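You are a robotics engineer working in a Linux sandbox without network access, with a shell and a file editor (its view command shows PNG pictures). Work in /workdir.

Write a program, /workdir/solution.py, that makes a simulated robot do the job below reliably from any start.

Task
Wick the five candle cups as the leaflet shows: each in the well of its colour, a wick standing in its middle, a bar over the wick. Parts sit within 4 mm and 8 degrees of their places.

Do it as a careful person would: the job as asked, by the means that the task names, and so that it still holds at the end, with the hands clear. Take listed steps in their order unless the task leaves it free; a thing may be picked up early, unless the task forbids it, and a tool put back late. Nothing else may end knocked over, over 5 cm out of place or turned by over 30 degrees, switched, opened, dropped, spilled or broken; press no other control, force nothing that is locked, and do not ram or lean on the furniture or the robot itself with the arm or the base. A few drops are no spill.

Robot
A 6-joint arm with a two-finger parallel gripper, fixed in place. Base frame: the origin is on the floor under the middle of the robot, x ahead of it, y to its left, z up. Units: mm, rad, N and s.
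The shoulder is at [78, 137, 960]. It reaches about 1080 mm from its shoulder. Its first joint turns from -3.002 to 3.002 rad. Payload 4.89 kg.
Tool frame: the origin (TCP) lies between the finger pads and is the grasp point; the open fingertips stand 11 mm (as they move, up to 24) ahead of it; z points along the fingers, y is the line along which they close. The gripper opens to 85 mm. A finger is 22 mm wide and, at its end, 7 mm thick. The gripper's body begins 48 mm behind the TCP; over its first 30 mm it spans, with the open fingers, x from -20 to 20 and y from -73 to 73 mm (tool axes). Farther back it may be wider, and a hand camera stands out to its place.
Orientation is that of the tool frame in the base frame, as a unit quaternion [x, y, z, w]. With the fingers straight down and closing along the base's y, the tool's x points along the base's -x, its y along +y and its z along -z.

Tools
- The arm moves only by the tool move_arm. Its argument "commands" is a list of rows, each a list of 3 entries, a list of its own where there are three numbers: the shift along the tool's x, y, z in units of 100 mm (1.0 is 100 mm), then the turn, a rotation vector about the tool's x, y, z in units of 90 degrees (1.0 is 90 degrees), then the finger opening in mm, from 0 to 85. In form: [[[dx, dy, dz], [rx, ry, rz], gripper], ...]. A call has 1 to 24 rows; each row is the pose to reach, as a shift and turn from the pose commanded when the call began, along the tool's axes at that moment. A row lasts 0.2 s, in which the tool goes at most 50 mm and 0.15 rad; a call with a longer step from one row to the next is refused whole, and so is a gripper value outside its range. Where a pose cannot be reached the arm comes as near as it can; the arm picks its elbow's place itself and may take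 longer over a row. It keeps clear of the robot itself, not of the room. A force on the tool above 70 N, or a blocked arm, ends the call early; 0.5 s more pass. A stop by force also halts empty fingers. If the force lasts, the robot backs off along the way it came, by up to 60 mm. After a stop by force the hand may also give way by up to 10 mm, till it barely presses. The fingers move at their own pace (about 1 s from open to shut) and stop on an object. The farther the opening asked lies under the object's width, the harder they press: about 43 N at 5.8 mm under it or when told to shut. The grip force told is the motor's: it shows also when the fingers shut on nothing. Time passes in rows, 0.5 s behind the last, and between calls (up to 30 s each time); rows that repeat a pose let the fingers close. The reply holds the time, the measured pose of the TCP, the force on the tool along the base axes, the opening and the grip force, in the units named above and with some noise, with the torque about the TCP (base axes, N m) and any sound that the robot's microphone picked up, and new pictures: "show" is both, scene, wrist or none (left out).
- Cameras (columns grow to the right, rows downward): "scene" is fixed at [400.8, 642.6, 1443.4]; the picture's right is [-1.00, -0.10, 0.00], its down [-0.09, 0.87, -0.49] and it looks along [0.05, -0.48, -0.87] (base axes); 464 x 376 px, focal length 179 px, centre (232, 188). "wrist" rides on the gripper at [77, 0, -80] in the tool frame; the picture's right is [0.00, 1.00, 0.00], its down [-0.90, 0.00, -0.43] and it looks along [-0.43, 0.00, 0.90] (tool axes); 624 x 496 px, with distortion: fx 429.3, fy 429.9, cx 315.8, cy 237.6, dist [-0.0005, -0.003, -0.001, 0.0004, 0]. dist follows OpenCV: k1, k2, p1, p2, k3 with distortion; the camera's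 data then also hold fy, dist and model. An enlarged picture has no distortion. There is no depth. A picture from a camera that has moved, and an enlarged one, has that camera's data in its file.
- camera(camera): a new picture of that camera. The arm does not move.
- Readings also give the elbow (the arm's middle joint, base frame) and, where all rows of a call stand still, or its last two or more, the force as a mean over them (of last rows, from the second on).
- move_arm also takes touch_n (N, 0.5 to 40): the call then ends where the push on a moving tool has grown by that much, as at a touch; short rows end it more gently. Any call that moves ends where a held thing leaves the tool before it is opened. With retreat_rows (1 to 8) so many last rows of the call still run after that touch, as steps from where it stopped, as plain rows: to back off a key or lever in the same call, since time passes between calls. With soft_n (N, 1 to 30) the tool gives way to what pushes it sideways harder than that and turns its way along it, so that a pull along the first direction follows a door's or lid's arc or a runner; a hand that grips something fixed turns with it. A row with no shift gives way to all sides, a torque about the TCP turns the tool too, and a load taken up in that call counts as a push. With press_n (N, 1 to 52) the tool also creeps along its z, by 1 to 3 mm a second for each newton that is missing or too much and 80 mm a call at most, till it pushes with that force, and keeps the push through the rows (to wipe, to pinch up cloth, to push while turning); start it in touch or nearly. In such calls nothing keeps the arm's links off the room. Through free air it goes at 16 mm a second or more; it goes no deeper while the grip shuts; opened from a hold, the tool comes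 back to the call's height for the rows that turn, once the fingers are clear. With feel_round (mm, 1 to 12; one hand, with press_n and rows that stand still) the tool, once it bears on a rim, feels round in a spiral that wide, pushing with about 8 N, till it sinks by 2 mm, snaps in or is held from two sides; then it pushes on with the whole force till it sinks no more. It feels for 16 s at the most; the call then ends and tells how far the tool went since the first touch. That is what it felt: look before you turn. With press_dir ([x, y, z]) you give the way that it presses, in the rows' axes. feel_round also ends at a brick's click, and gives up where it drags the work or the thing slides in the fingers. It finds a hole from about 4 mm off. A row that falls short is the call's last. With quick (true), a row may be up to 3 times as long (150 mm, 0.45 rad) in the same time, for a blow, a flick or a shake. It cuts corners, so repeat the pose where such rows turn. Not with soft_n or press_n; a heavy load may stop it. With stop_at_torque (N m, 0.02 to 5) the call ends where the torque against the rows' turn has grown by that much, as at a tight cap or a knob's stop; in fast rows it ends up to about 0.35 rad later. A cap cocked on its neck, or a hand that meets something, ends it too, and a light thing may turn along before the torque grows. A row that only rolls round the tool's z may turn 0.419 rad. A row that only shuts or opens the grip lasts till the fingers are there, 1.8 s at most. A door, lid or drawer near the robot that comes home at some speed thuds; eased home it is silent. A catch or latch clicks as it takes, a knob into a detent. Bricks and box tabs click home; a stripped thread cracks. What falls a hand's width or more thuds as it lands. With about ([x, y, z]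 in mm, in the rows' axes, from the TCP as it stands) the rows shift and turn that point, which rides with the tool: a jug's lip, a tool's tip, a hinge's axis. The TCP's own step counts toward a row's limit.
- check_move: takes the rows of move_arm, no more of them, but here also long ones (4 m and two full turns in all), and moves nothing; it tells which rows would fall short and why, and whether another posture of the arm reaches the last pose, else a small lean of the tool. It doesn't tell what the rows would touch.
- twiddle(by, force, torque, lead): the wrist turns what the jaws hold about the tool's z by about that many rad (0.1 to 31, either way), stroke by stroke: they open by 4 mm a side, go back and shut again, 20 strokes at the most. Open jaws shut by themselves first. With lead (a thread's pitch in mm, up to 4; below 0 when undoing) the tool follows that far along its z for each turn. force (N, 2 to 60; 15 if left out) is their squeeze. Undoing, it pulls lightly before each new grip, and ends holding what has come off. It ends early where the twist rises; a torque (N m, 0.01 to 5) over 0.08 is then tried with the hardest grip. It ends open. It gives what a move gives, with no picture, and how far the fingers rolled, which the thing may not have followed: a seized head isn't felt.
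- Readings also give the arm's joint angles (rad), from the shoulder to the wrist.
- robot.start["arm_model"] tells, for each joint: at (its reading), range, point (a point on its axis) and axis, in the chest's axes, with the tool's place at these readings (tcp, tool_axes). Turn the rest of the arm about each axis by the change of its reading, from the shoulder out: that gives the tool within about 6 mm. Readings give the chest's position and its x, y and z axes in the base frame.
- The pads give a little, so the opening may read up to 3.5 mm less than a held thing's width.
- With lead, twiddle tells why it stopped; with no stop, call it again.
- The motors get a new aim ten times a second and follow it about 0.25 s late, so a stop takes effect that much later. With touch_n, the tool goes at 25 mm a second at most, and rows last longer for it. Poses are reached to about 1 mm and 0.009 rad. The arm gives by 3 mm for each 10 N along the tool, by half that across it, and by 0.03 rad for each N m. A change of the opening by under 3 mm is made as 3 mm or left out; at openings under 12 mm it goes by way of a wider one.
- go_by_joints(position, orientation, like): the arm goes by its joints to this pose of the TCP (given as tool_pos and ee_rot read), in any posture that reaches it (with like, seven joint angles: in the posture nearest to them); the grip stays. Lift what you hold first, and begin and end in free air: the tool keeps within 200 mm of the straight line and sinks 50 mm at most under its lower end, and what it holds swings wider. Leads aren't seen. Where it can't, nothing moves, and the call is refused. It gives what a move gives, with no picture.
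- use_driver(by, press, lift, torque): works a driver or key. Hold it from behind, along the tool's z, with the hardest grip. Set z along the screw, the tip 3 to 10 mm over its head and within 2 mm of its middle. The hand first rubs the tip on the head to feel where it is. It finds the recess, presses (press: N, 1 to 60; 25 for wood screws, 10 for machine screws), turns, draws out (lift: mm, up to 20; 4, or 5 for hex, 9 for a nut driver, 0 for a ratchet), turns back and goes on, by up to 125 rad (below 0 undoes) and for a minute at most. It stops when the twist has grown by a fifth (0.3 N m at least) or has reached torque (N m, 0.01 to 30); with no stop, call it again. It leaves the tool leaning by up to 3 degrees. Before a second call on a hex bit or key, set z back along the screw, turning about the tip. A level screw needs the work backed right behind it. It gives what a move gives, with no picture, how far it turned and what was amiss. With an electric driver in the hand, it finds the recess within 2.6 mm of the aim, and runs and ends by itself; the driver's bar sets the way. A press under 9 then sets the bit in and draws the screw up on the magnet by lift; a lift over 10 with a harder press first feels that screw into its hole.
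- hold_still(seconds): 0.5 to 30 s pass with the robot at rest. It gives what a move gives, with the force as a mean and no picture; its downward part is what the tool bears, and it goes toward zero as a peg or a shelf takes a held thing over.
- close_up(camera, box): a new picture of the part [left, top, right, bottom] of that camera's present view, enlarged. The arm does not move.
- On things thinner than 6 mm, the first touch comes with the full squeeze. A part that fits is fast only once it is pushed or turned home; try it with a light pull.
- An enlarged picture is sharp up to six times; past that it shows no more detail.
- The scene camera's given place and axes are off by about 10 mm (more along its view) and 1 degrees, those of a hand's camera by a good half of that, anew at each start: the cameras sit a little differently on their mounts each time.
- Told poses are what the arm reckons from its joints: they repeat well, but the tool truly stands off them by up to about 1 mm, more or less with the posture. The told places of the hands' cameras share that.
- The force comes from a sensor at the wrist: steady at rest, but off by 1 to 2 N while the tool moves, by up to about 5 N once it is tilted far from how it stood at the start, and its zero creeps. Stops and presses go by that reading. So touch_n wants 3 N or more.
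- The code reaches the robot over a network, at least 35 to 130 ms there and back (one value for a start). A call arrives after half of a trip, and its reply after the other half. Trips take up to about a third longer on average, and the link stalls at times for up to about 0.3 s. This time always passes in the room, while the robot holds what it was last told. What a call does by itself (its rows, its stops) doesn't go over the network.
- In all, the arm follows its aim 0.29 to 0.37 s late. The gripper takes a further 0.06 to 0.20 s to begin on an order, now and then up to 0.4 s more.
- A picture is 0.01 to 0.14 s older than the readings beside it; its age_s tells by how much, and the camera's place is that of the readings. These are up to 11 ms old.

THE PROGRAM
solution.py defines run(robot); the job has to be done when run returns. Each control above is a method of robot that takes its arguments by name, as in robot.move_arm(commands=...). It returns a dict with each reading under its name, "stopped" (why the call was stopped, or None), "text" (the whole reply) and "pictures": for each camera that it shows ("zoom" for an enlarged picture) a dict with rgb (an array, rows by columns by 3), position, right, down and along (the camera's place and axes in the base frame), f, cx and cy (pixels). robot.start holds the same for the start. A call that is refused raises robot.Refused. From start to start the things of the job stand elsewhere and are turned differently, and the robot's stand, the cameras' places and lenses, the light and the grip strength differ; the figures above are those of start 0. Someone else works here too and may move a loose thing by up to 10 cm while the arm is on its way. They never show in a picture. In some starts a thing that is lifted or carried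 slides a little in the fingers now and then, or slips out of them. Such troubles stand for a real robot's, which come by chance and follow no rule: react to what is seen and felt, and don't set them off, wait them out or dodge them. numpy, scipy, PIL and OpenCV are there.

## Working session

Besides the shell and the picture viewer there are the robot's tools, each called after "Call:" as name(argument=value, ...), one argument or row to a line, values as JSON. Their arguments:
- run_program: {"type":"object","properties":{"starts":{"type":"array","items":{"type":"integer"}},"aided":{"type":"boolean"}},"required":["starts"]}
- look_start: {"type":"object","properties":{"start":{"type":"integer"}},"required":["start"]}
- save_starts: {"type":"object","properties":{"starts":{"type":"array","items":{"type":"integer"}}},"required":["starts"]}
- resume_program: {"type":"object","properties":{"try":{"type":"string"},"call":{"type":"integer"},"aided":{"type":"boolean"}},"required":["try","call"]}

Start 0 reads:
t: 0.0
tool_pos: [555.8, 68.8, 1065.2]
ee_rot: [0.0, 1.0, -0.001, 0.0]
force: [0.0, 0.0, 0.0]
moment: [0.0, 0.0, 0.0]
finger_gap: 85.0
grasp_force: 0.0
joint angles: [-0.133, -0.005, 0.0, 1.775, 1.77, 1.573, -0.133]
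elbow: [58.9, 7.0, 1385.1]
chest position: [-0.1, -0.0, 959.9]
chest axes: [[1.0, -0.0002, 0.0], [0.0002, 1.0, 0.0], [0.0, 0.0, 1.0]]
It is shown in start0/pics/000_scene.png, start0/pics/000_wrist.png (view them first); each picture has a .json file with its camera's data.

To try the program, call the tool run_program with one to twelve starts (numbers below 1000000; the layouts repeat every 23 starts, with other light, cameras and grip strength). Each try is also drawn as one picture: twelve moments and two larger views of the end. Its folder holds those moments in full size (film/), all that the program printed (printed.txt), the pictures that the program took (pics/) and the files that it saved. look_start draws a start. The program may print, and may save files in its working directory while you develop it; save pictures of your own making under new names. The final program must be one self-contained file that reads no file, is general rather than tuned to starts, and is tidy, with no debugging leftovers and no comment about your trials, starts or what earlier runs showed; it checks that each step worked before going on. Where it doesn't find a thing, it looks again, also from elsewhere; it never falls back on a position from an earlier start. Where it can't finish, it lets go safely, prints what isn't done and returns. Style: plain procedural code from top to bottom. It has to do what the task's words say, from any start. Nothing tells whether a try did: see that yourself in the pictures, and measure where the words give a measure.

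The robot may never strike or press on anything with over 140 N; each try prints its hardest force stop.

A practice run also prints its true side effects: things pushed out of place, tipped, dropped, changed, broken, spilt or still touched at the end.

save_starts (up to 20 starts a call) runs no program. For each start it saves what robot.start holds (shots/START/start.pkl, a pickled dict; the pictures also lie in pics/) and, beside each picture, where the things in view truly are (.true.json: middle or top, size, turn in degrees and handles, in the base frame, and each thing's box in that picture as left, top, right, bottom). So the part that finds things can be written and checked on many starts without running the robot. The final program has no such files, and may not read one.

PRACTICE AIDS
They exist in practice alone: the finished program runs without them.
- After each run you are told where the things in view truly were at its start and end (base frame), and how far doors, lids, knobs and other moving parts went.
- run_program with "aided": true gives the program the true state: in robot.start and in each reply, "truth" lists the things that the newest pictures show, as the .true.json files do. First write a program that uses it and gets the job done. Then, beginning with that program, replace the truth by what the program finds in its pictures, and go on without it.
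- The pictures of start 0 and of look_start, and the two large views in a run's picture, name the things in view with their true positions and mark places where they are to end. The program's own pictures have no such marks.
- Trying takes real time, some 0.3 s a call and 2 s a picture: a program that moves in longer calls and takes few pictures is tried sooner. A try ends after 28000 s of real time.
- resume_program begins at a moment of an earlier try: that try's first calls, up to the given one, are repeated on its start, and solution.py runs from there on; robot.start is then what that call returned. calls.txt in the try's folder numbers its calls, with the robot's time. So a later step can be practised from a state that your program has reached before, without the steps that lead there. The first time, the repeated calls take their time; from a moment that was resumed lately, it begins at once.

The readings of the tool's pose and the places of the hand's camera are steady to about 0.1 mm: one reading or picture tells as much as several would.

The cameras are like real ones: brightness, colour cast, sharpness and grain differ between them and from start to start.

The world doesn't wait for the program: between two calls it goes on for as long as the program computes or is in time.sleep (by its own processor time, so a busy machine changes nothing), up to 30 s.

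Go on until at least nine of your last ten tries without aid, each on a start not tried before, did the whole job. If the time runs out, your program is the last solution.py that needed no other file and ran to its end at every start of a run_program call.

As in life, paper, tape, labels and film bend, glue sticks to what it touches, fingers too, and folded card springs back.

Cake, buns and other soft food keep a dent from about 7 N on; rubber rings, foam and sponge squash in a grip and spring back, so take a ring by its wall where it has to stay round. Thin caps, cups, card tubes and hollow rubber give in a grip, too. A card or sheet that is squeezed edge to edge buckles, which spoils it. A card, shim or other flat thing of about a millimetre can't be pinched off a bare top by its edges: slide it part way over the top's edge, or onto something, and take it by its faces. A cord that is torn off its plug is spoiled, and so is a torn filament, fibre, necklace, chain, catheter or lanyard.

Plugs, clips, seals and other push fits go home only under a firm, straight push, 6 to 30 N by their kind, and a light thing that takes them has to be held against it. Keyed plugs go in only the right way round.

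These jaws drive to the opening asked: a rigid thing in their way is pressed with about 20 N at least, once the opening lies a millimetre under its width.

```bash
cd /workdir; ls -laR . | head -50; cat start0/pics/*.json; nproc; free -g; python3 -c "import cv2, scipy, numpy; print(cv2.__version__, scipy.__version__, numpy.__version__)"
```

```text
.:
total 16
drwxr-xr-x  4 agent agent 4096 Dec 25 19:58 .
drwxr-xr-x 22 root  root  4096 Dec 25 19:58 ..
drwxr-xr-x  2 agent agent 4096 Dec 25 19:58 pics
drwxr-xr-x  3 agent agent 4096 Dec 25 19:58 start0

./pics:
total 8
drwxr-xr-x 2 agent agent 4096 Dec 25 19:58 .
drwxr-xr-x 4 agent agent 4096 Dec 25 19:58 ..

./start0:
total 12
drwxr-xr-x 3 agent agent 4096 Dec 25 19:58 .
drwxr-xr-x 4 agent agent 4096 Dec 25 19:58 ..
drwxr-xr-x 2 agent agent 4096 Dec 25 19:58 pics

./start0/pics:
total 680
drwxr-xr-x 2 agent agent   4096 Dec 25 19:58 .
drwxr-xr-x 3 agent agent   4096 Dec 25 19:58 ..
-rw-r--r-- 1 agent agent    197 Jan  1  1970 000_scene.json
-rw-r--r-- 1 agent agent 307841 Jan  1  1970 000_scene.png
-rw-r--r-- 1 agent agent    267 Jan  1  1970 000_wrist.json
-rw-r--r-- 1 agent agent 365224 Jan  1  1970 000_wrist.png
{"position": [400.8, 642.6, 1443.4], "right": [-0.9952, -0.0983, 0.0], "down": [-0.0858, 0.8691, -0.4871], "along": [0.0479, -0.4847, -0.8734], "f": 178.7, "cx": 232.0, "cy": 188.0, "age_s": 0.066}{"position": [479.0, 69.8, 1145.1], "right": [0.0003, 1.0, -0.0016], "down": [0.9029, 0.0004, 0.43], "along": [0.43, -0.0016, -0.9029], "f": 429.3, "cx": 315.8, "cy": 237.6, "fy": 429.9, "dist": [-0.0005, -0.003, -0.001, 0.0004, 0], "model": "radial", "age_s": 0.015}2
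               total        used        free      shared  buff/cache   available
Mem:               3           0           3           0           0           3
Swap:              0           0           0
4.12.0 1.16.1 2.3.5
```

View /workdir/start0/pics/000_scene.png

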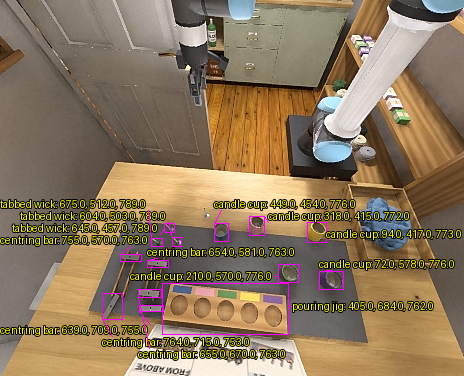

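View /workdir/start0/pics/000_wrist.png

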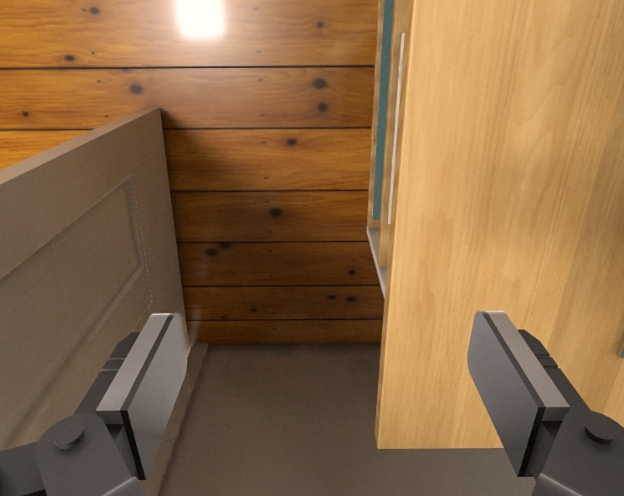

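Call:
save_starts(
  starts=[0,1,2,3,4,5,6,7,8,9,10,11],
)

```text
shots/0: start.pkl, pics/000_scene.true.json, pics/000_wrist.true.json
shots/1: start.pkl, pics/000_scene.true.json, pics/000_wrist.true.json
shots/2: start.pkl, pics/000_scene.true.json, pics/000_wrist.true.json
shots/3: start.pkl, pics/000_scene.true.json, pics/000_wrist.true.json
shots/4: start.pkl, pics/000_scene.true.json, pics/000_wrist.true.json
shots/5: start.pkl, pics/000_scene.true.json, pics/000_wrist.true.json
shots/6: start.pkl, pics/000_scene.true.json, pics/000_wrist.true.json
shots/7: start.pkl, pics/000_scene.true.json, pics/000_wrist.true.json
shots/8: start.pkl, pics/000_scene.true.json, pics/000_wrist.true.json
shots/9: start.pkl, pics/000_scene.true.json, pics/000_wrist.true.json
shots/10: start.pkl, pics/000_scene.true.json, pics/000_wrist.true.json
shots/11: start.pkl, pics/000_scene.true.json, pics/000_wrist.true.json
```

Call:
look_start(
  start=1,
)

```text
t: 0.0
tool_pos: [194.9, 407.9, 994.8]
ee_rot: [0.001, 1.0, 0.001, 0.0]
force: [0.0, 0.0, 0.0]
moment: [0.0, 0.0, 0.0]
finger_gap: 85.0
grasp_force: 0.0
joint angles: [0.932, -0.134, 0.0, 2.082, 1.95, 1.569, 0.934]
elbow: [20.9, -41.1, 1381.0]
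chest position: [-0.1, 0.1, 960.0]
chest axes: [[1.0, 0.0, 0.0], [0.0, 1.0, 0.0], [0.0, 0.0, 1.0]]
pictures: runs/002_start1/pics/000_scene.png, runs/002_start1/pics/000_wrist.png
```

```bash
cd /workdir; ls -R shots/0; python3 -c "
import json,pickle
d=json.load(open('shots/0/pics/000_scene.true.json'))
print(type(d))
for t in (d if isinstance(d,list) else d.items()): print(t)
s=pickle.load(open('shots/0/start.pkl','rb'))
for k,v in s.items():
    if k!='pictures': print(k,v)
for k,v in s['pictures'].items():
    print(k,{a:(b if a!='rgb' else b.shape) for a,b in v.items()})
"
```

```text
shots/0:
pics
start.pkl

shots/0/pics:
000_scene.json
000_scene.png
000_scene.true.json
000_wrist.json
000_wrist.png
000_wrist.true.json
<class 'dict'>
('time_s', 0.0)
('things', [{'name': 'pouring jig', 'centre': [405.0, 684.0, 762.0], 'size': [370.0, 96.0, 26.0], 'yaw': 0.0, 'tilt': 0, 'foot_top_z': [749.0, 775.0], 'box': [162, 283, 288, 334]}, {'name': 'candle cup', 'centre': [72.0, 578.0, 776.0], 'size': [52.0, 52.0, 55.0], 'yaw': -108.0, 'tilt': 0, 'foot_top_z': [749.0, 804.0], 'box': [319, 271, 343, 289]}, {'name': 'centring bar', 'centre': [654.0, 581.0, 763.0], 'size': [66.0, 16.0, 12.0], 'yaw': 0.0, 'tilt': 0, 'foot_top_z': [757.0, 769.0], 'box': [147, 260, 168, 267]}, {'name': 'candle cup', 'centre': [94.0, 417.0, 773.0], 'size': [52.0, 52.0, 55.0], 'yaw': -155.0, 'tilt': 15, 'foot_top_z': [737.0, 808.0], 'box': [307, 222, 326, 242]}, {'name': 'tabbed wick', 'centre': [645.0, 457.0, 789.0], 'size': [20.0, 20.0, 80.0], 'yaw': 0.0, 'tilt': 0, 'foot_top_z': [749.0, 829.0], 'box': [164, 223, 174, 232]}, {'name': 'centring bar', 'centre': [755.0, 570.0, 763.0], 'size': [66.0, 16.0, 12.0], 'yaw': 0.0, 'tilt': 0, 'foot_top_z': [757.0, 769.0], 'box': [120, 254, 141, 261]}, {'name':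 'candle cup', 'centre': [210.0, 570.0, 776.0], 'size': [52.0, 52.0, 55.0], 'yaw': 0.0, 'tilt': 0, 'foot_top_z': [749.0, 804.0], 'box': [278, 264, 298, 282]}, {'name': 'centring bar', 'centre': [639.0, 709.0, 755.0], 'size': [66.0, 16.0, 12.0], 'yaw': 5.0, 'tilt': 0, 'foot_top_z': [749.0, 761.0], 'box': [139, 305, 163, 311]}, {'name': 'candle cup', 'centre': [318.0, 415.0, 772.0], 'size': [52.0, 52.0, 55.0], 'yaw': 144.0, 'tilt': 14, 'foot_top_z': [737.0, 808.0], 'box': [249, 216, 264, 235]}, {'name': 'tabbed wick', 'centre': [604.0, 503.0, 789.0], 'size': [20.0, 20.0, 80.0], 'yaw': -145.0, 'tilt': 0, 'foot_top_z': [749.0, 829.0], 'box': [172, 237, 181, 246]}, {'name': 'centring bar', 'centre': [764.0, 715.0, 753.0], 'size': [66.0, 16.0, 12.0], 'yaw': -106.0, 'tilt': 5, 'foot_top_z': [744.0, 762.0], 'box': [102, 293, 122, 319]}, {'name': 'candle cup', 'centre': [449.0, 454.0, 776.0], 'size': [52.0, 52.0, 55.0], 'yaw': -80.0, 'tilt': 0, 'foot_top_z': [749.0, 804.0], 'box': [214, 223, 228, 241]}, {'name': 'tabbed wick', 'centre': [675.0, 512.0, 789.0], 'size': [20.0, 20.0, 80.0], 'yaw': 0.0, 'tilt': 0, 'foot_top_z': [749.0, 829.0], 'box': [151, 238, 162, 246]}, {'name': 'centring bar', 'centre': [655.0, 670.0, 763.0], 'size': [66.0, 16.0, 12.0], 'yaw': 0.0, 'tilt': 0, 'foot_top_z': [757.0, 769.0], 'box': [138, 289, 161, 297]}])
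stopped None
text t: 0.0
tool_pos: [555.8, 68.8, 1065.2]
ee_rot: [0.0, 1.0, -0.001, 0.0]
force: [0.0, 0.0, 0.0]
moment: [0.0, 0.0, 0.0]
finger_gap: 85.0
grasp_force: 0.0
joint angles: [-0.133, -0.005, 0.0, 1.775, 1.77, 1.573, -0.133]
elbow: [58.9, 7.0, 1385.1]
chest position: [-0.1, -0.0, 959.9]
chest axes: [[1.0, -0.0002, 0.0], [0.0002, 1.0, 0.0], [0.0, 0.0, 1.0]]
t 0.0
tool_pos [555.8, 68.8, 1065.2]
ee_rot [0.0, 1.0, -0.001, 0.0]
force [0.0, 0.0, 0.0]
moment [0.0, 0.0, 0.0]
finger_gap 85.0
grasp_force 0.0
joint angles [-0.133, -0.005, 0.0, 1.775, 1.77, 1.573, -0.133]
elbow [58.9, 7.0, 1385.1]
chest position [-0.1, -0.0, 959.9]
chest axes [[1.0, -0.0002, 0.0], [0.0002, 1.0, 0.0], [0.0, 0.0, 1.0]]
arm_model {'at': [-0.13212, -0.00436, 0.0, 1.77465, 1.76994, 1.57202, -0.13212], 'range': [[-2.96706, 2.96706], [-1.65806, 1.95477], [0.0, 0.0], [0.03491, 2.86234], [-1.15192, 4.76475], [-2.96706, 2.96706], [-3.05433, 3.05433]], 'point': [[60.0, 0.0, 0.0], [78.2, 136.8, 0.0], [78.2, 136.8, 0.0], [59.1, 7.2, 425.0], [440.0, -43.4, 347.3], [456.7, 82.5, 347.3], [555.8, 69.2, 247.3]], 'axis': [[0.0, 0.0, 1.0], [0.1317, 0.9913, 0.0], [0.0, 0.0, 0.0], [0.1317, 0.9913, 0.0], [-0.1317, -0.9913, 0.0], [-0.9913, 0.1317, 0.0003], [-0.0004, -0.0012, -1.0]], 'slides': [False, False, False, False, False, False, False], 'tcp': [555.7, 69.0, 105.3], 'tool_axes': [[-1.0, -0.0001, 0.0004], [-0.0001, 1.0, -0.0012], [-0.0004, -0.0012, -1.0]]}
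scene {'position': array([ 400.8,  642.6, 1443.4]), 'right': array([-0.9952, -0.0983,  0.    ]), 'down': array([-0.0858,  0.8691, -0.4871]), 'along': array([ 0.0479, -0.4847, -0.8734]), 'f': 178.7, 'cx': 232.0, 'cy': 188.0, 'age_s': 0.066, 'rgb': (376, 464, 3)}
wrist {'position': array([ 479. ,   69.8, 1145.1]), 'right': array([ 3.0e-04,  1.0e+00, -1.6e-03]), 'down': array([9.029e-01, 4.000e-04, 4.300e-01]), 'along': array([ 0.43  , -0.0016, -0.9029]), 'f': 429.3, 'cx': 315.8, 'cy': 237.6, 'fy': 429.9, 'dist': array([-0.0005, -0.003 , -0.001 ,  0.0004,  0.    ]), 'model': 'radial', 'age_s': 0.015, 'rgb': (496, 624, 3)}
```

View /workdir/runs/002_start1/pics/000_scene.png

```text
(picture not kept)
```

View /workdir/runs/002_start1/pics/000_wrist.png

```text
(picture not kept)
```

Call:
save_starts(
  starts=[12,13,14,15,16,17,18,19,20,21,22,23,24,25],
)

```text
shots/12: start.pkl, pics/000_scene.true.json, pics/000_wrist.true.json
shots/13: start.pkl, pics/000_scene.true.json, pics/000_wrist.true.json
shots/14: start.pkl, pics/000_scene.true.json, pics/000_wrist.true.json
shots/15: start.pkl, pics/000_scene.true.json, pics/000_wrist.true.json
shots/16: start.pkl, pics/000_scene.true.json, pics/000_wrist.true.json
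shots/17: start.pkl, pics/000_scene.true.json, pics/000_wrist.true.json
shots/18: start.pkl, pics/000_scene.true.json, pics/000_wrist.true.json
shots/19: start.pkl, pics/000_scene.true.json, pics/000_wrist.true.json
shots/20: start.pkl, pics/000_scene.true.json, pics/000_wrist.true.json
shots/21: start.pkl, pics/000_scene.true.json, pics/000_wrist.true.json
shots/22: start.pkl, pics/000_scene.true.json, pics/000_wrist.true.json
shots/23: start.pkl, pics/000_scene.true.json, pics/000_wrist.true.json
shots/24: start.pkl, pics/000_scene.true.json, pics/000_wrist.true.json
shots/25: start.pkl, pics/000_scene.true.json, pics/000_wrist.true.json
```

```bash
cd /workdir; mkdir -p tmp; cat > tmp/mont.py <<'E'
import pickle,numpy as np,cv2
for name,rng in (('a',range(0,12)),('b',range(12,24))):
    ims=[]
    for i in rng:
        s=pickle.load(open(f'shots/{i}/start.pkl','rb'))
        im=s['pictures']['scene']['rgb'][:,:,::-1].copy()
        im=cv2.resize(im,(464,376))
        cv2.putText(im,str(i),(5,25),0,0.8,(0,0,255),2)
        ims.append(im)
    cv2.imwrite(f'tmp/m_{name}.png',np.vstack([np.hstack(ims[k:k+4]) for k in (0,4,8)]))
E
python3 tmp/mont.py
```

```text
(no output)
```

View /workdir/tmp/m_a.png

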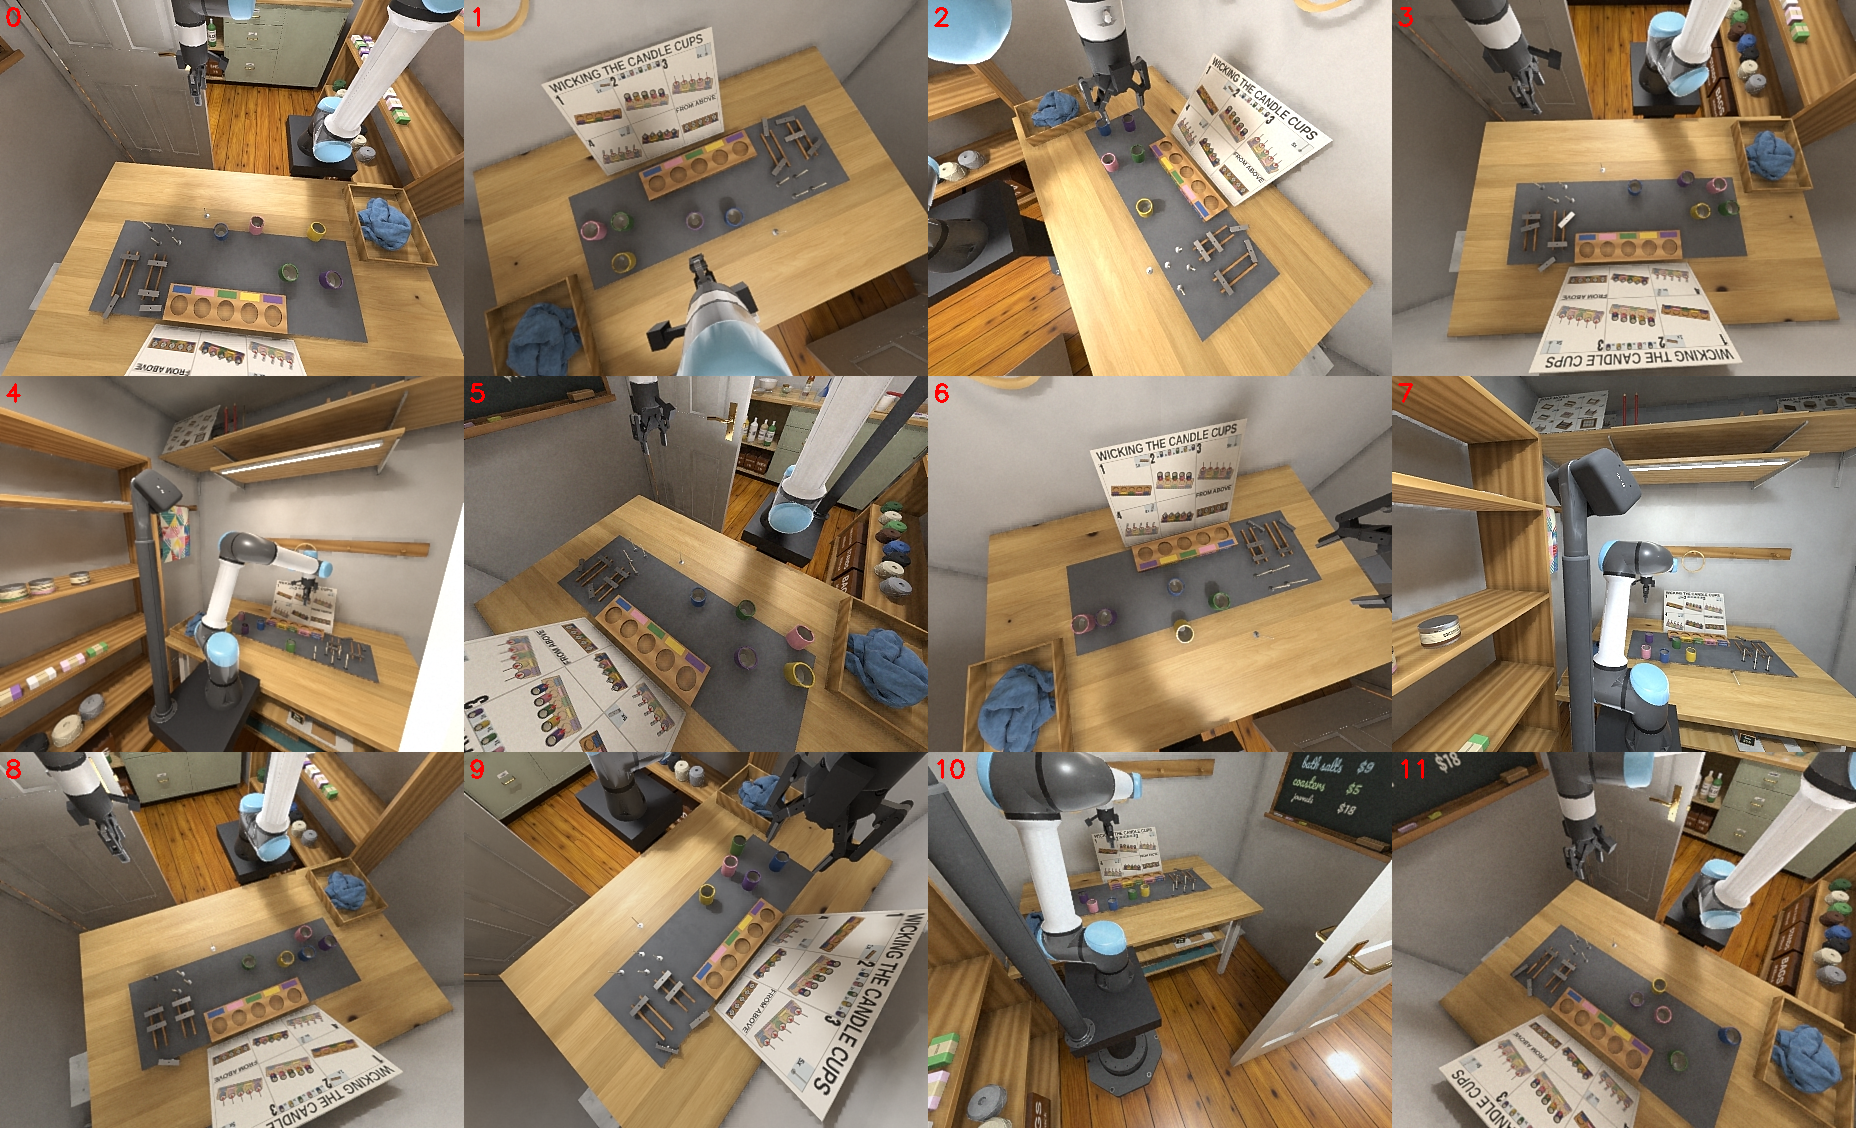

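View /workdir/tmp/m_b.png

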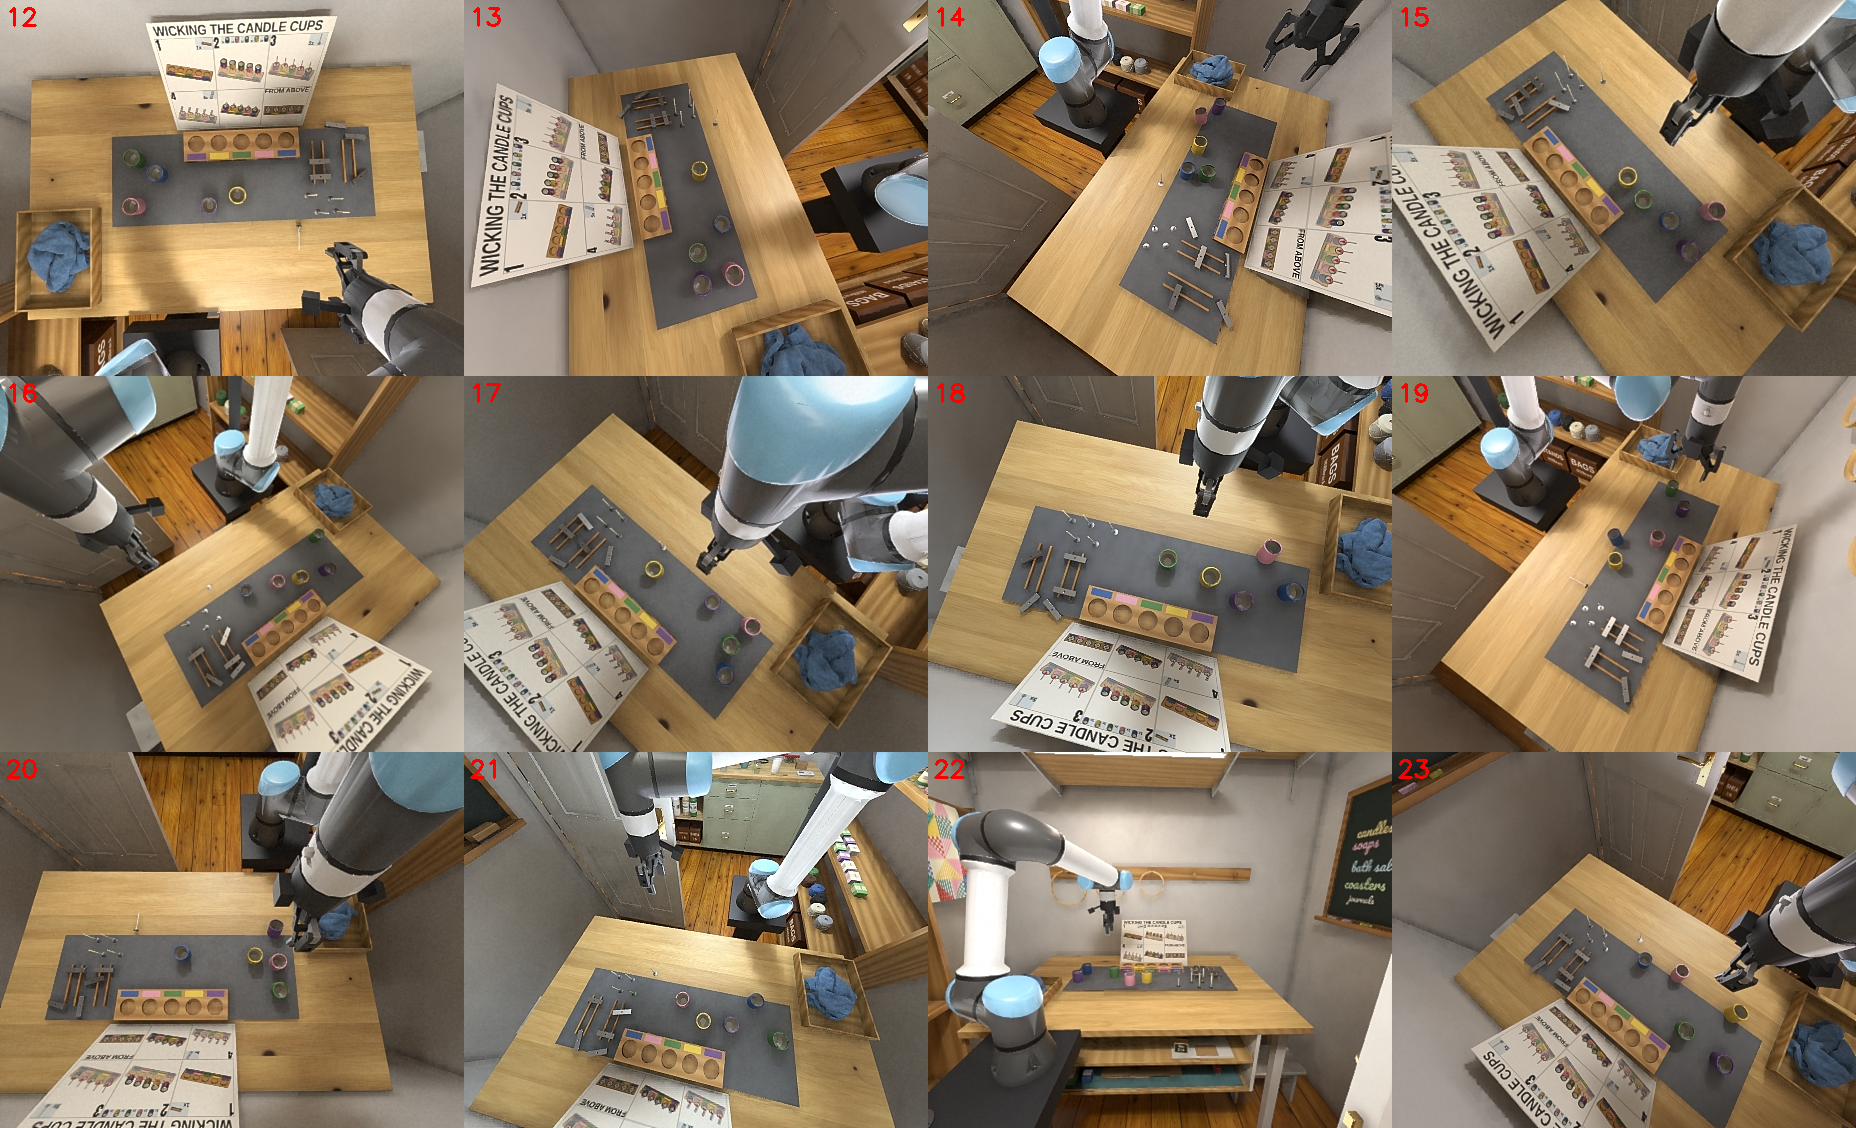

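```bash
cd /workdir; cat > tmp/lst.py <<'E'
import pickle,json,numpy as np
for i in range(26):
    s=pickle.load(open(f'shots/{i}/start.pkl','rb'))
    th={}
    for c in ('scene','wrist'):
        for t in json.load(open(f'shots/{i}/pics/000_{c}.true.json'))['things']:
            th[(t['name'],tuple(t['centre']))]=t
    sc=s['pictures']['scene']
    print(i,'tool',s['tool_pos'],'sh',np.round(np.array(s['arm_model']['point'][0])+s['chest position']),'cam',sc['position'],sc['f'],sc['rgb'].shape, 'w',s['pictures']['wrist']['f'],s['pictures']['wrist']['rgb'].shape)
    for n in sorted(set(k[0] for k in th)):
        L=[t for k,t in th.items() if k[0]==n]
        print('   ',n[:8],set(tuple(t['size']) for t in L),' '.join('%d,%d,%d/%d'%(*t['centre'],t['yaw'])+('/t%d'%t['tilt'] if t['tilt'] else '') for t in L))
E
python3 tmp/lst.py
```

```text
0 tool [555.8, 68.8, 1065.2] sh [ 60.   0. 960.] cam [ 400.8  642.6 1443.4] 178.7 (376, 464, 3) w 429.3 (496, 624, 3)
    candle c {(52.0, 52.0, 55.0)} 72,578,776/-108 94,417,773/-155/t15 210,570,776/0 318,415,772/144/t14 449,454,776/-80
    centring {(66.0, 16.0, 12.0)} 654,581,763/0 755,570,763/0 639,709,755/5 764,715,753/-106/t5 655,670,763/0
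    pouring  {(370.0, 96.0, 26.0)} 405,684,762/0
    tabbed w {(20.0, 20.0, 80.0)} 645,457,789/0 604,503,789/-145 675,512,789/0
1 tool [194.9, 407.9, 994.8] sh [ 60.   0. 960.] cam [ 221.5  503.4 1442. ] 214.8 (376, 464, 3) w 429.3 (496, 624, 3)
    candle c {(52.0, 52.0, 55.0)} 221,555,776/161 -10,526,776/90 22,636,776/47 -64,644,776/-156 331,521,776/52
    centring {(66.0, 16.0, 12.0)} 536,611,763/28 675,626,763/24 636,753,755/-7 635,686,763/176/t14 563,757,755/71
    pouring  {(370.0, 96.0, 26.0)} 301,719,762/-179
    tabbed w {(20.0, 20.0, 80.0)} 439,431,780/-19 545,507,789/0 605,507,789/0 515,562,789/0 575,562,789/0
2 tool [76.6, 590.4, 1015.8] sh [ 60.   0. 960.] cam [ 395.   503.2 1281.8] 155.5 (376, 464, 3) w 429.3 (496, 624, 3)
    candle c {(52.0, 52.0, 55.0)} -128,659,776/52 249,527,776/41 39,614,776/-146 18,503,776/-31 -164,554,776/-72
    centring {(66.0, 16.0, 12.0)} 458,610,763/0 558,611,763/0 458,660,763/0 540,742,755/-21 469,761,752/-112/t6
    pouring  {(370.0, 96.0, 26.0)} 208,723,762/0
    tabbed w {(20.0, 20.0, 80.0)} 421,442,780/-171 438,499,789/64 509,497,789/0 419,552,789/0 479,552,789/0
3 tool [439.1, 283.7, 1034.7] sh [ 60.   0. 960.] cam [ 219.9  646.4 1442.1] 181.0 (376, 464, 3) w 429.3 (496, 624, 3)
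    candle c {(52.0, 52.0, 55.0)} -23,447,776/81 -61,572,776/-63 -169,564,776/39 -137,476,776/-119 173,475,776/165
    centring {(66.0, 16.0, 12.0)} 428,585,761/48/t13 555,570,763/0 490,735,752/-145/t11 555,608,763/-165 455,670,763/0
    pouring  {(370.0, 96.0, 26.0)} 205,684,762/0
    tabbed w {(20.0, 20.0, 80.0)} 445,457,789/0 533,456,789/147 415,512,789/0 475,512,789/0
4 tool [263.1, 586.3, 1003.5] sh [ 60.   0. 960.] cam [ 392.3 -487.4 1452.6] 178.8 (376, 464, 3) w 429.3 (496, 624, 3)
    candle c {(52.0, 52.0, 55.0)} -80,467,776/3 -192,429,776/125 218,445,776/172 -180,606,776/-104 -9,563,776/129
    centring {(66.0, 16.0, 12.0)} 436,560,763/0 536,560,763/0 436,610,763/0 573,673,755/100 498,713,755/-147
    pouring  {(370.0, 96.0, 26.0)} 186,674,762/0
    tabbed w {(20.0, 20.0, 80.0)} 345,433,789/-43 426,447,789/0 486,447,789/0 396,502,789/0 456,502,789/0
5 tool [539.2, 204.3, 1049.6] sh [ 60.  -0. 960.] cam [  54.6  643.3 1282.8] 155.5 (376, 464, 3) w 429.3 (496, 624, 3)
    candle c {(52.0, 52.0, 55.0)} -47,563,776/-170 -179,518,776/143 8,441,776/106 -160,423,774/-165/t20 158,490,776/77
    centring {(66.0, 16.0, 12.0)} 455,570,763/0 555,570,763/0 455,620,763/0 624,636,752/-33/t7 487,681,761/153/t10
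    pouring  {(370.0, 96.0, 26.0)} 205,684,762/0
    tabbed w {(20.0, 20.0, 80.0)} 445,457,789/0 505,457,789/0
6 tool [337.8, 471.9, 1061.5] sh [ 60.   0. 960.] cam [  51.3  504.2 1281.2] 155.5 (376, 464, 3) w 429.3 (496, 624, 3)
    candle c {(52.0, 52.0, 55.0)} -107,520,776/86 109,418,773/152/t15 245,469,776/173 -177,522,776/1 126,550,776/120
    centring {(66.0, 16.0, 12.0)} 455,570,763/0 555,570,763/0 455,620,763/0 616,663,755/-59 495,689,757/-53/t90
    pouring  {(370.0, 96.0, 26.0)} 205,684,762/0
    tabbed w {(20.0, 20.0, 80.0)} 335,337,780/-160 445,457,789/0 505,457,789/0 415,512,789/0 475,512,789/0
7 tool [16.3, 630.9, 1030.0] sh [ 60.   0. 960.] cam [  47.4 -485.4 1454. ] 187.6 (376, 464, 3) w 429.3 (496, 624, 3)Traceback (most recent call last):
  File "/workdir/tmp/lst.py", line 12, in <module>
    print('   ',n[:8],set(tuple(t['size']) for t in L),' '.join('%d,%d,%d/%d'%(*t['centre'],t['yaw'])+('/t%d'%t['tilt'] if t['tilt'] else '') for t in L))
                      ~~~^^^^^^^^^^^^^^^^^^^^^^^^^^^^^
  File "/workdir/tmp/lst.py", line 12, in <genexpr>
    print('   ',n[:8],set(tuple(t['size']) for t in L),' '.join('%d,%d,%d/%d'%(*t['centre'],t['yaw'])+('/t%d'%t['tilt'] if t['tilt'] else '') for t in L))
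                                ~^^^^^^^^
KeyError: 'size'
```

```bash
cd /workdir; sed -i "s/^            th\[/            if 'size' not in t: print('   ODD',t); continue\n            th[/" tmp/lst.py; python3 tmp/lst.py | tail -n +36
```

```text
   ODD {'name': 'blue t-shirt', 'centre': [-222.0, 360.0, 777.0], 'corners': [[-132.0, 408.0, 748.0], [-205.0, 464.0, 794.0], [-327.0, 359.0, 770.0], [-232.0, 239.0, 749.0]], 'top_z': 851.0, 'own_corners': [[-180.0, 342.0, 748.0], [-246.0, 347.0, 747.0], [-313.0, 343.0, 747.0], [-167.0, 404.0, 747.0]], 'lies_open': 0.2, 'neck': [-261.0, 371.0, 782.0], 'box': [201, 265, 208, 281]}
   ODD {'name': 'blue t-shirt', 'centre': [-222.0, 360.0, 777.0], 'corners': [[-132.0, 408.0, 748.0], [-205.0, 464.0, 794.0], [-327.0, 359.0, 770.0], [-232.0, 239.0, 749.0]], 'top_z': 851.0, 'own_corners': [[-180.0, 342.0, 748.0], [-246.0, 347.0, 747.0], [-313.0, 343.0, 747.0], [-167.0, 404.0, 747.0]], 'lies_open': 0.2, 'neck': [-261.0, 371.0, 782.0]}
7 tool [16.3, 630.9, 1030.0] sh [ 60.   0. 960.] cam [  47.4 -485.4 1454. ] 187.6 (376, 464, 3) w 429.3 (496, 624, 3)
    candle b {(860.0, 300.0, 21.0)} 355,585,750/0
    candle c {(52.0, 52.0, 55.0)} 46,613,776/3 280,480,776/-27 214,582,776/95 33,463,776/-60 134,444,776/98
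    candle l {(420.0, 193.0, 265.0)} 355,845,873/0
    centring {(66.0, 16.0, 12.0)} 605,570,763/0 705,570,763/0 728,717,755/-170 630,623,762/-10/t12
    pouring  {(370.0, 96.0, 26.0)} 355,684,762/0
    tabbed w {(20.0, 20.0, 80.0)} 476,378,746/23/t96
8 tool [540.8, 146.9, 1076.4] sh [ 60.  -0. 960.] cam [ 398.   644.7 1441.6] 179.4 (376, 464, 3) w 429.3 (496, 624, 3)
    candle c {(52.0, 52.0, 55.0)} -60,554,776/-97 133,558,776/-132 273,521,776/146 15,485,776/0 43,566,776/126
    centring {(66.0, 16.0, 12.0)} 555,570,763/0 655,570,763/0 555,620,763/0 655,620,763/0 644,739,751/157/t10
    pouring  {(370.0, 96.0, 26.0)} 305,684,762/0
    tabbed w {(20.0, 20.0, 80.0)} 532,472,789/80 632,450,789/134
9 tool [121.1, 634.5, 1061.0] sh [ 60.  -0. 960.] cam [ 397.2  647.7 1281.1] 155.5 (376, 464, 3) w 429.3 (496, 624, 3)
    candle c {(52.0, 52.0, 55.0)} -9,568,776/88 142,485,776/-156 -102,437,776/81 -5,471,776/-145 -147,598,776/-78
    centring {(66.0, 16.0, 12.0)} 455,570,763/0 555,570,763/0 455,620,763/0 582,711,757/116/t90 465,733,755/-12
    pouring  {(370.0, 96.0, 26.0)} 205,684,762/0
    tabbed w {(20.0, 20.0, 80.0)} 376,374,780/42 445,457,789/0 531,451,789/-20 415,512,789/0 475,512,789/0
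10 tool [199.8, 576.8, 1069.0] sh [ 60.  -0. 960.] cam [  53.8 -489.8 1446.3] 206.4 (376, 464, 3) w 429.3 (496, 624, 3)
    candle c {(52.0, 52.0, 55.0)} 4,622,776/171 359,567,776/-60 278,557,776/75 42,516,776/-154 149,496,776/72
    centring {(66.0, 16.0, 12.0)} 605,620,763/0 705,620,763/0 678,793,751/114/t8 758,753,755/-147 637,696,761/-28/t10
    pouring  {(370.0, 96.0, 26.0)} 355,734,762/0
    tabbed w {(20.0, 20.0, 80.0)} 512,494,789/57 595,507,789/0 655,507,789/0 565,562,789/0 625,562,789/0
11 tool [392.6, 320.6, 1083.5] sh [ 60.   0. 960.] cam [  54.1  644.3 1442.3] 174.7 (376, 464, 3) w 429.3 (496, 624, 3)
    candle c {(52.0, 52.0, 55.0)} 75,516,776/-134 32,427,776/162 -130,600,776/36 -28,509,776/-130 -247,438,776/-125
    centring {(66.0, 16.0, 12.0)} 380,556,763/0 480,556,763/0 379,606,763/0 529,683,755/-103 446,709,753/-43/t8
    pouring  {(370.0, 96.0, 26.0)} 129,669,762/0
    tabbed w {(20.0, 20.0, 80.0)} 286,367,780/119 370,443,789/0 430,443,789/0 340,498,789/0 400,498,789/0
12 tool [408.7, 349.9, 1024.9] sh [ 60.   0. 960.] cam [ 220.1  501.3 1441.6] 212.6 (376, 464, 3) w 429.3 (496, 624, 3)
    candle c {(52.0, 52.0, 55.0)} 146,492,776/50 235,521,776/17 -85,649,776/-164 -89,500,776/126 -14,599,776/179
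    centring {(66.0, 16.0, 12.0)} 505,570,763/0 634,566,761/-142/t12 505,620,763/0 629,697,758/174/t31 573,740,751/-13/t11
    pouring  {(370.0, 96.0, 26.0)} 255,684,762/0
    tabbed w {(20.0, 20.0, 80.0)} 430,375,746/172/t96 495,457,789/0 555,457,789/0 465,512,789/0 540,498,789/88
13 tool [571.9, 255.8, 1098.4] sh [ 60.   0. 960.] cam [  54.3  649.  1281.3] 155.5 (376, 464, 3) w 429.3 (496, 624, 3)
    candle c {(52.0, 52.0, 55.0)} -75,654,776/-22 259,580,776/52 7,647,776/-102 -72,562,776/-168 70,554,776/1
    centring {(66.0, 16.0, 12.0)} 517,656,763/1 617,658,763/1 516,706,763/1 661,733,755/-64 597,812,753/-47/t8
    pouring  {(370.0, 96.0, 26.0)} 264,763,762/1
    tabbed w {(20.0, 20.0, 80.0)} 464,461,780/127 510,542,789/1 570,544,789/1 479,597,789/1
14 tool [-116.0, 595.7, 1039.3] sh [ 60.  -0. 960.] cam [ 394.9  497.4 1282.7] 155.5 (376, 464, 3) w 429.3 (496, 624, 3)
    candle c {(52.0, 52.0, 55.0)} -262,466,776/76 -20,466,776/157 85,537,776/-177 -176,416,772/8/t14 107,468,776/-178
    centring {(66.0, 16.0, 12.0)} 285,563,755/44 482,593,762/3/t12 355,620,763/0 461,732,752/-129/t11 341,700,757/-162/t90
    pouring  {(370.0, 96.0, 26.0)} 105,684,762/0
    tabbed w {(20.0, 20.0, 80.0)} 182,398,780/-126 345,457,789/0 405,457,789/0 315,512,789/0 375,512,789/0
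15 tool [99.1, 458.2, 1020.2] sh [ 60.  -0. 960.] cam [  52.   648.2 1281.9] 174.8 (376, 464, 3) w 429.3 (496, 624, 3)
    candle c {(52.0, 52.0, 55.0)} -124,571,776/68 139,559,776/-137 60,570,776/0 -95,441,776/-95 -32,553,776/-94
    centring {(66.0, 16.0, 12.0)} 480,561,762/-148/t12 605,570,763/0 576,717,755/23 605,620,763/0 571,667,761/164/t10
    pouring  {(370.0, 96.0, 26.0)} 255,684,762/0
    tabbed w {(20.0, 20.0, 80.0)} 469,382,780/-104 495,457,789/0 555,457,789/0 465,512,789/0 525,512,789/0
16 tool [493.4, 263.6, 1090.0] sh [ 60.   0. 960.] cam [ 397.3  496.1 1442.3] 158.3 (376, 464, 3) w 429.3 (496, 624, 3)
    candle c {(52.0, 52.0, 55.0)} -41,601,776/-139 81,559,776/52 -117,455,776/117 175,517,776/33 305,469,776/-43
    centring {(66.0, 16.0, 12.0)} 477,567,761/-148/t12 604,554,763/-1 506,691,755/-169 593,664,763/121/t18 505,655,763/-1
    pouring  {(370.0, 96.0, 26.0)} 255,671,762/-1
    tabbed w {(20.0, 20.0, 80.0)} 427,361,780/-37 493,442,789/-1 580,440,789/-18 464,497,789/-1 524,496,789/-1
17 tool [233.8, 380.6, 1096.3] sh [ 60.  -0. 960.] cam [ 221.9  497.8 1440.1] 208.1 (376, 464, 3) w 429.3 (496, 624, 3)
    candle c {(52.0, 52.0, 55.0)} 165,459,776/-79 377,507,776/101 40,524,776/82 24,437,776/-33 -3,600,776/21
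    centring {(66.0, 16.0, 12.0)} 534,575,755/124 683,542,762/-10/t14 625,606,763/-4/t14 704,609,763/0 652,704,755/13
    pouring  {(370.0, 96.0, 26.0)} 354,675,762/0
    tabbed w {(20.0, 20.0, 80.0)} 416,429,789/-94 593,447,789/0 653,446,789/0 564,502,789/0 624,502,789/0
18 tool [199.5, 417.2, 1034.3] sh [ 60.  -0. 960.] cam [ 220.6  647.1 1441.8] 240.3 (376, 464, 3) w 429.3 (496, 624, 3)
    candle c {(52.0, 52.0, 55.0)} 17,580,776/94 114,536,776/-111 240,515,776/-115 -39,422,774/19/t19 -114,523,776/-129
    centring {(66.0, 16.0, 12.0)} 505,570,763/0 631,596,762/38/t13 527,726,753/144/t11 597,723,753/-125/t7 505,670,763/0
    pouring  {(370.0, 96.0, 26.0)} 255,684,762/0
    tabbed w {(20.0, 20.0, 80.0)} 419,462,789/60 495,457,789/0 555,457,789/0 465,512,789/0 525,512,789/0
19 tool [-111.7, 574.5, 1026.9] sh [ 60.  -0. 960.] cam [ 394.8  647.1 1441.9] 195.9 (376, 464, 3) w 429.3 (496, 624, 3)
    candle b {(860.0, 300.0, 21.0)} 105,585,750/0
    candle c {(52.0, 52.0, 55.0)} -204,600,776/97 145,473,776/16 -283,514,776/-131 -18,567,776/-88 54,421,773/38/t18
    centring {(66.0, 16.0, 12.0)} 355,570,763/0 455,570,763/0 355,620,763/0 483,701,761/-143/t12 397,680,755/-80
    pouring  {(370.0, 96.0, 26.0)} 105,684,762/0
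    tabbed w {(20.0, 20.0, 80.0)} 272,384,746/178/t96 343,466,789/173 405,457,789/0 315,512,789/0
20 tool [96.4, 510.1, 1099.3] sh [ 60.   0. 960.] cam [ 219.9  645.9 1442.2] 186.1 (376, 464, 3) w 429.3 (496, 624, 3)
    candle c {(52.0, 52.0, 55.0)} 44,420,773/-130/t16 126,523,776/-173 46,639,776/-100 45,544,776/121 380,514,776/-59
    centring {(66.0, 16.0, 12.0)} 655,570,763/0 755,570,763/0 685,607,761/17/t11 795,683,760/-14/t9 717,690,755/91
    pouring  {(370.0, 96.0, 26.0)} 405,684,762/0
    tabbed w {(20.0, 20.0, 80.0)} 572,378,746/-4/t96 645,457,789/0 705,457,789/0 615,512,789/0 675,512,789/0
21 tool [432.7, 259.6, 1094.2] sh [ 60.   0. 960.] cam [ 221.4  642.8 1443.5] 155.5 (376, 464, 3) w 429.3 (496, 624, 3)
    candle c {(52.0, 52.0, 55.0)} 111,601,776/-16 211,608,776/114 -56,617,776/43 303,550,776/144 22,500,776/114
    centring {(66.0, 16.0, 12.0)} 529,638,762/15/t12 655,620,763/0 561,777,755/19 648,756,755/106 555,720,763/0
    pouring  {(370.0, 96.0, 26.0)} 305,734,762/0
    tabbed w {(20.0, 20.0, 80.0)} 459,460,780/142 545,507,789/0 605,507,789/0 515,562,789/0 575,562,789/0
22 tool [184.6, 574.2, 1022.6] sh [ 60.  -0. 960.] cam [ 400.4 -485.5 1291.4] 222.0 (376, 464, 3) w 429.3 (496, 624, 3)
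    candle b {(860.0, 300.0, 21.0)} 390,631,750/0
    candle c {(52.0, 52.0, 55.0)} 6,581,776/-60 367,571,776/139 186,635,776/-38 281,544,776/-123 26,676,776/-86
    candle l {(420.0, 193.0, 265.0)} 405,895,873/0
    centring {(66.0, 16.0, 12.0)} 640,614,763/0 640,664,763/0 740,663,763/0
    pouring  {(370.0, 96.0, 26.0)} 391,730,762/0
    tabbed w {(20.0, 20.0, 80.0)} 528,516,789/-129 629,501,789/0 599,556,789/0
23 tool [287.4, 437.4, 1093.7] sh [ 60.   0. 960.] cam [ 403.2  645.8 1442.6] 182.3 (376, 464, 3) w 429.3 (496, 624, 3)
    candle c {(52.0, 52.0, 55.0)} 72,578,776/-108 94,417,773/-155/t15 210,570,776/0 318,415,772/144/t14 449,454,776/-80
    centring {(66.0, 16.0, 12.0)} 654,581,763/0 755,570,763/0 639,709,755/5 764,715,753/-106/t5 655,670,763/0
    pouring  {(370.0, 96.0, 26.0)} 405,684,762/0
    tabbed w {(20.0, 20.0, 80.0)} 518,384,780/133 645,457,789/0 720,461,789/-4 604,503,789/-145 675,512,789/0
24 tool [107.8, 489.9, 1059.7] sh [ 60.   0. 960.] cam [ 396.7  649.6 1442. ] 183.6 (376, 464, 3) w 429.3 (496, 624, 3)
    candle c {(52.0, 52.0, 55.0)} 221,555,776/161 -10,526,776/90 22,636,776/46 -64,644,776/-156 331,521,776/52
    centring {(66.0, 16.0, 12.0)} 536,611,763/28 675,626,763/24 636,753,755/-8 635,686,763/176/t14 563,757,755/71
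    pouring  {(370.0, 96.0, 26.0)} 301,719,762/-179
    tabbed w {(20.0, 20.0, 80.0)} 440,431,780/-19 545,507,789/0 605,507,789/0 515,562,789/0 575,562,789/0
25 tool [-99.5, 547.8, 1082.4] sh [ 60.   0. 960.] cam [ 215.1  503.2 1441.8] 155.5 (376, 464, 3) w 429.3 (496, 624, 3)
    candle c {(52.0, 52.0, 55.0)} -128,659,776/52 249,527,776/41 39,614,776/-146 18,503,776/-31 -164,554,776/-72
    centring {(66.0, 16.0, 12.0)} 458,610,763/0 558,611,763/0 458,660,763/0 540,742,755/-21 469,761,752/-112/t6
    pouring  {(370.0, 96.0, 26.0)} 208,723,762/0
    tabbed w {(20.0, 20.0, 80.0)} 421,442,780/-171 438,499,789/64 509,497,789/0 419,552,789/0 479,552,789/0
```

```bash
cd /workdir; cat > tmp/base.py <<'E'
import numpy as np, cv2, pickle
from scipy.spatial.transform import Rotation as Rot

def down(yaw_deg, pitch_deg=0.0):
    """yaw 0: tool x along -base x; yaw 90: tool x along -base y (camera looks to +y)"""
    R0=np.diag([-1.,1,-1])
    return Rot.from_euler('z',yaw_deg,degrees=True).as_matrix()@R0@Rot.from_euler('y',pitch_deg,degrees=True).as_matrix()

class Arm:
    def __init__(s,robot):
        s.r=robot; s.upd(robot.start); s.g=85.; s.n=0
    def upd(s,o):
        s.o=o; s.p=np.array(o['tool_pos'],float); s.R=Rot.from_quat(o['ee_rot']).as_matrix()
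    def go(s,p=None,R=None,g=None,step=40,**kw):
        p=s.p.copy() if p is None else np.array(p,float); R=s.R if R is None else R
        if g is not None: s.g=g
        while True:
            d=s.R.T@(p-s.p); rv=Rot.from_matrix(s.R.T@R).as_rotvec()
            n=max(1,int(np.ceil(max(np.linalg.norm(d)/step,np.linalg.norm(rv)/0.14))))
            rows=[[list(d*k/n/100),list(rv*k/n/(np.pi/2)),s.g] for k in range(1,min(n,24)+1)]
            o=s.r.move_arm(commands=rows,**kw); s.upd(o)
            if o['stopped']: print('STOP',o['stopped'])
            if n<=24 or o['stopped']: return o
    def snap(s,name,box=None):
        if box is None:
            o=s.r.camera(camera='wrist'); pic=o['pictures']['wrist']
        else:
            o=s.r.close_up(camera='wrist',box=box); pic=o['pictures']['zoom']
        cv2.imwrite(name+'.png',pic['rgb'][:,:,::-1])
        pickle.dump((pic,o.get('truth'),s.p,s.R),open(name+'.pkl','wb'))
        return o
E
cat tmp/base.py > solution.py; cat >> solution.py <<'E'
def run(robot):
    a=Arm(robot)
    print(robot.start.keys())
    jx,jy=405,684
    a.go([a.p[0],a.p[1],1080])
    o=a.go([jx,600,1080],down(90)); print(o['text'])
    a.snap('e0')
    o=a.go([jx,640,1050],down(90,-20)); print(o['text'],a.R)
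    o=a.snap('e1'); print(o['text'], o['truth'])
    o=a.snap('e1a',[0,0,312,248]); print(o['text'],{k:v for k,v in o['pictures']['zoom'].items() if k!='rgb'},o['pictures']['zoom']['rgb'].shape)
    a.snap('e1b',[312,0,624,248])
    a.snap('e1c',[0,150,312,398])
    a.snap('e1d',[312,150,624,398])
    o=a.go([jx+300,600,930],down(90,15)); a.snap('e2')
    o=a.go([jx+250,470,900],down(90,0)); a.snap('e3')
    o=a.go([jx+300,560,830],down(90,0)); a.snap('e4')
    o=a.go([jx+300,560,950],down(90,0))
    o=a.go([jx,640,950],down(90,0)); a.snap('e5')
    o=a.go([jx-90,400,900],down(90,0)); a.snap('e6')
E
```

```text
(no output)
```

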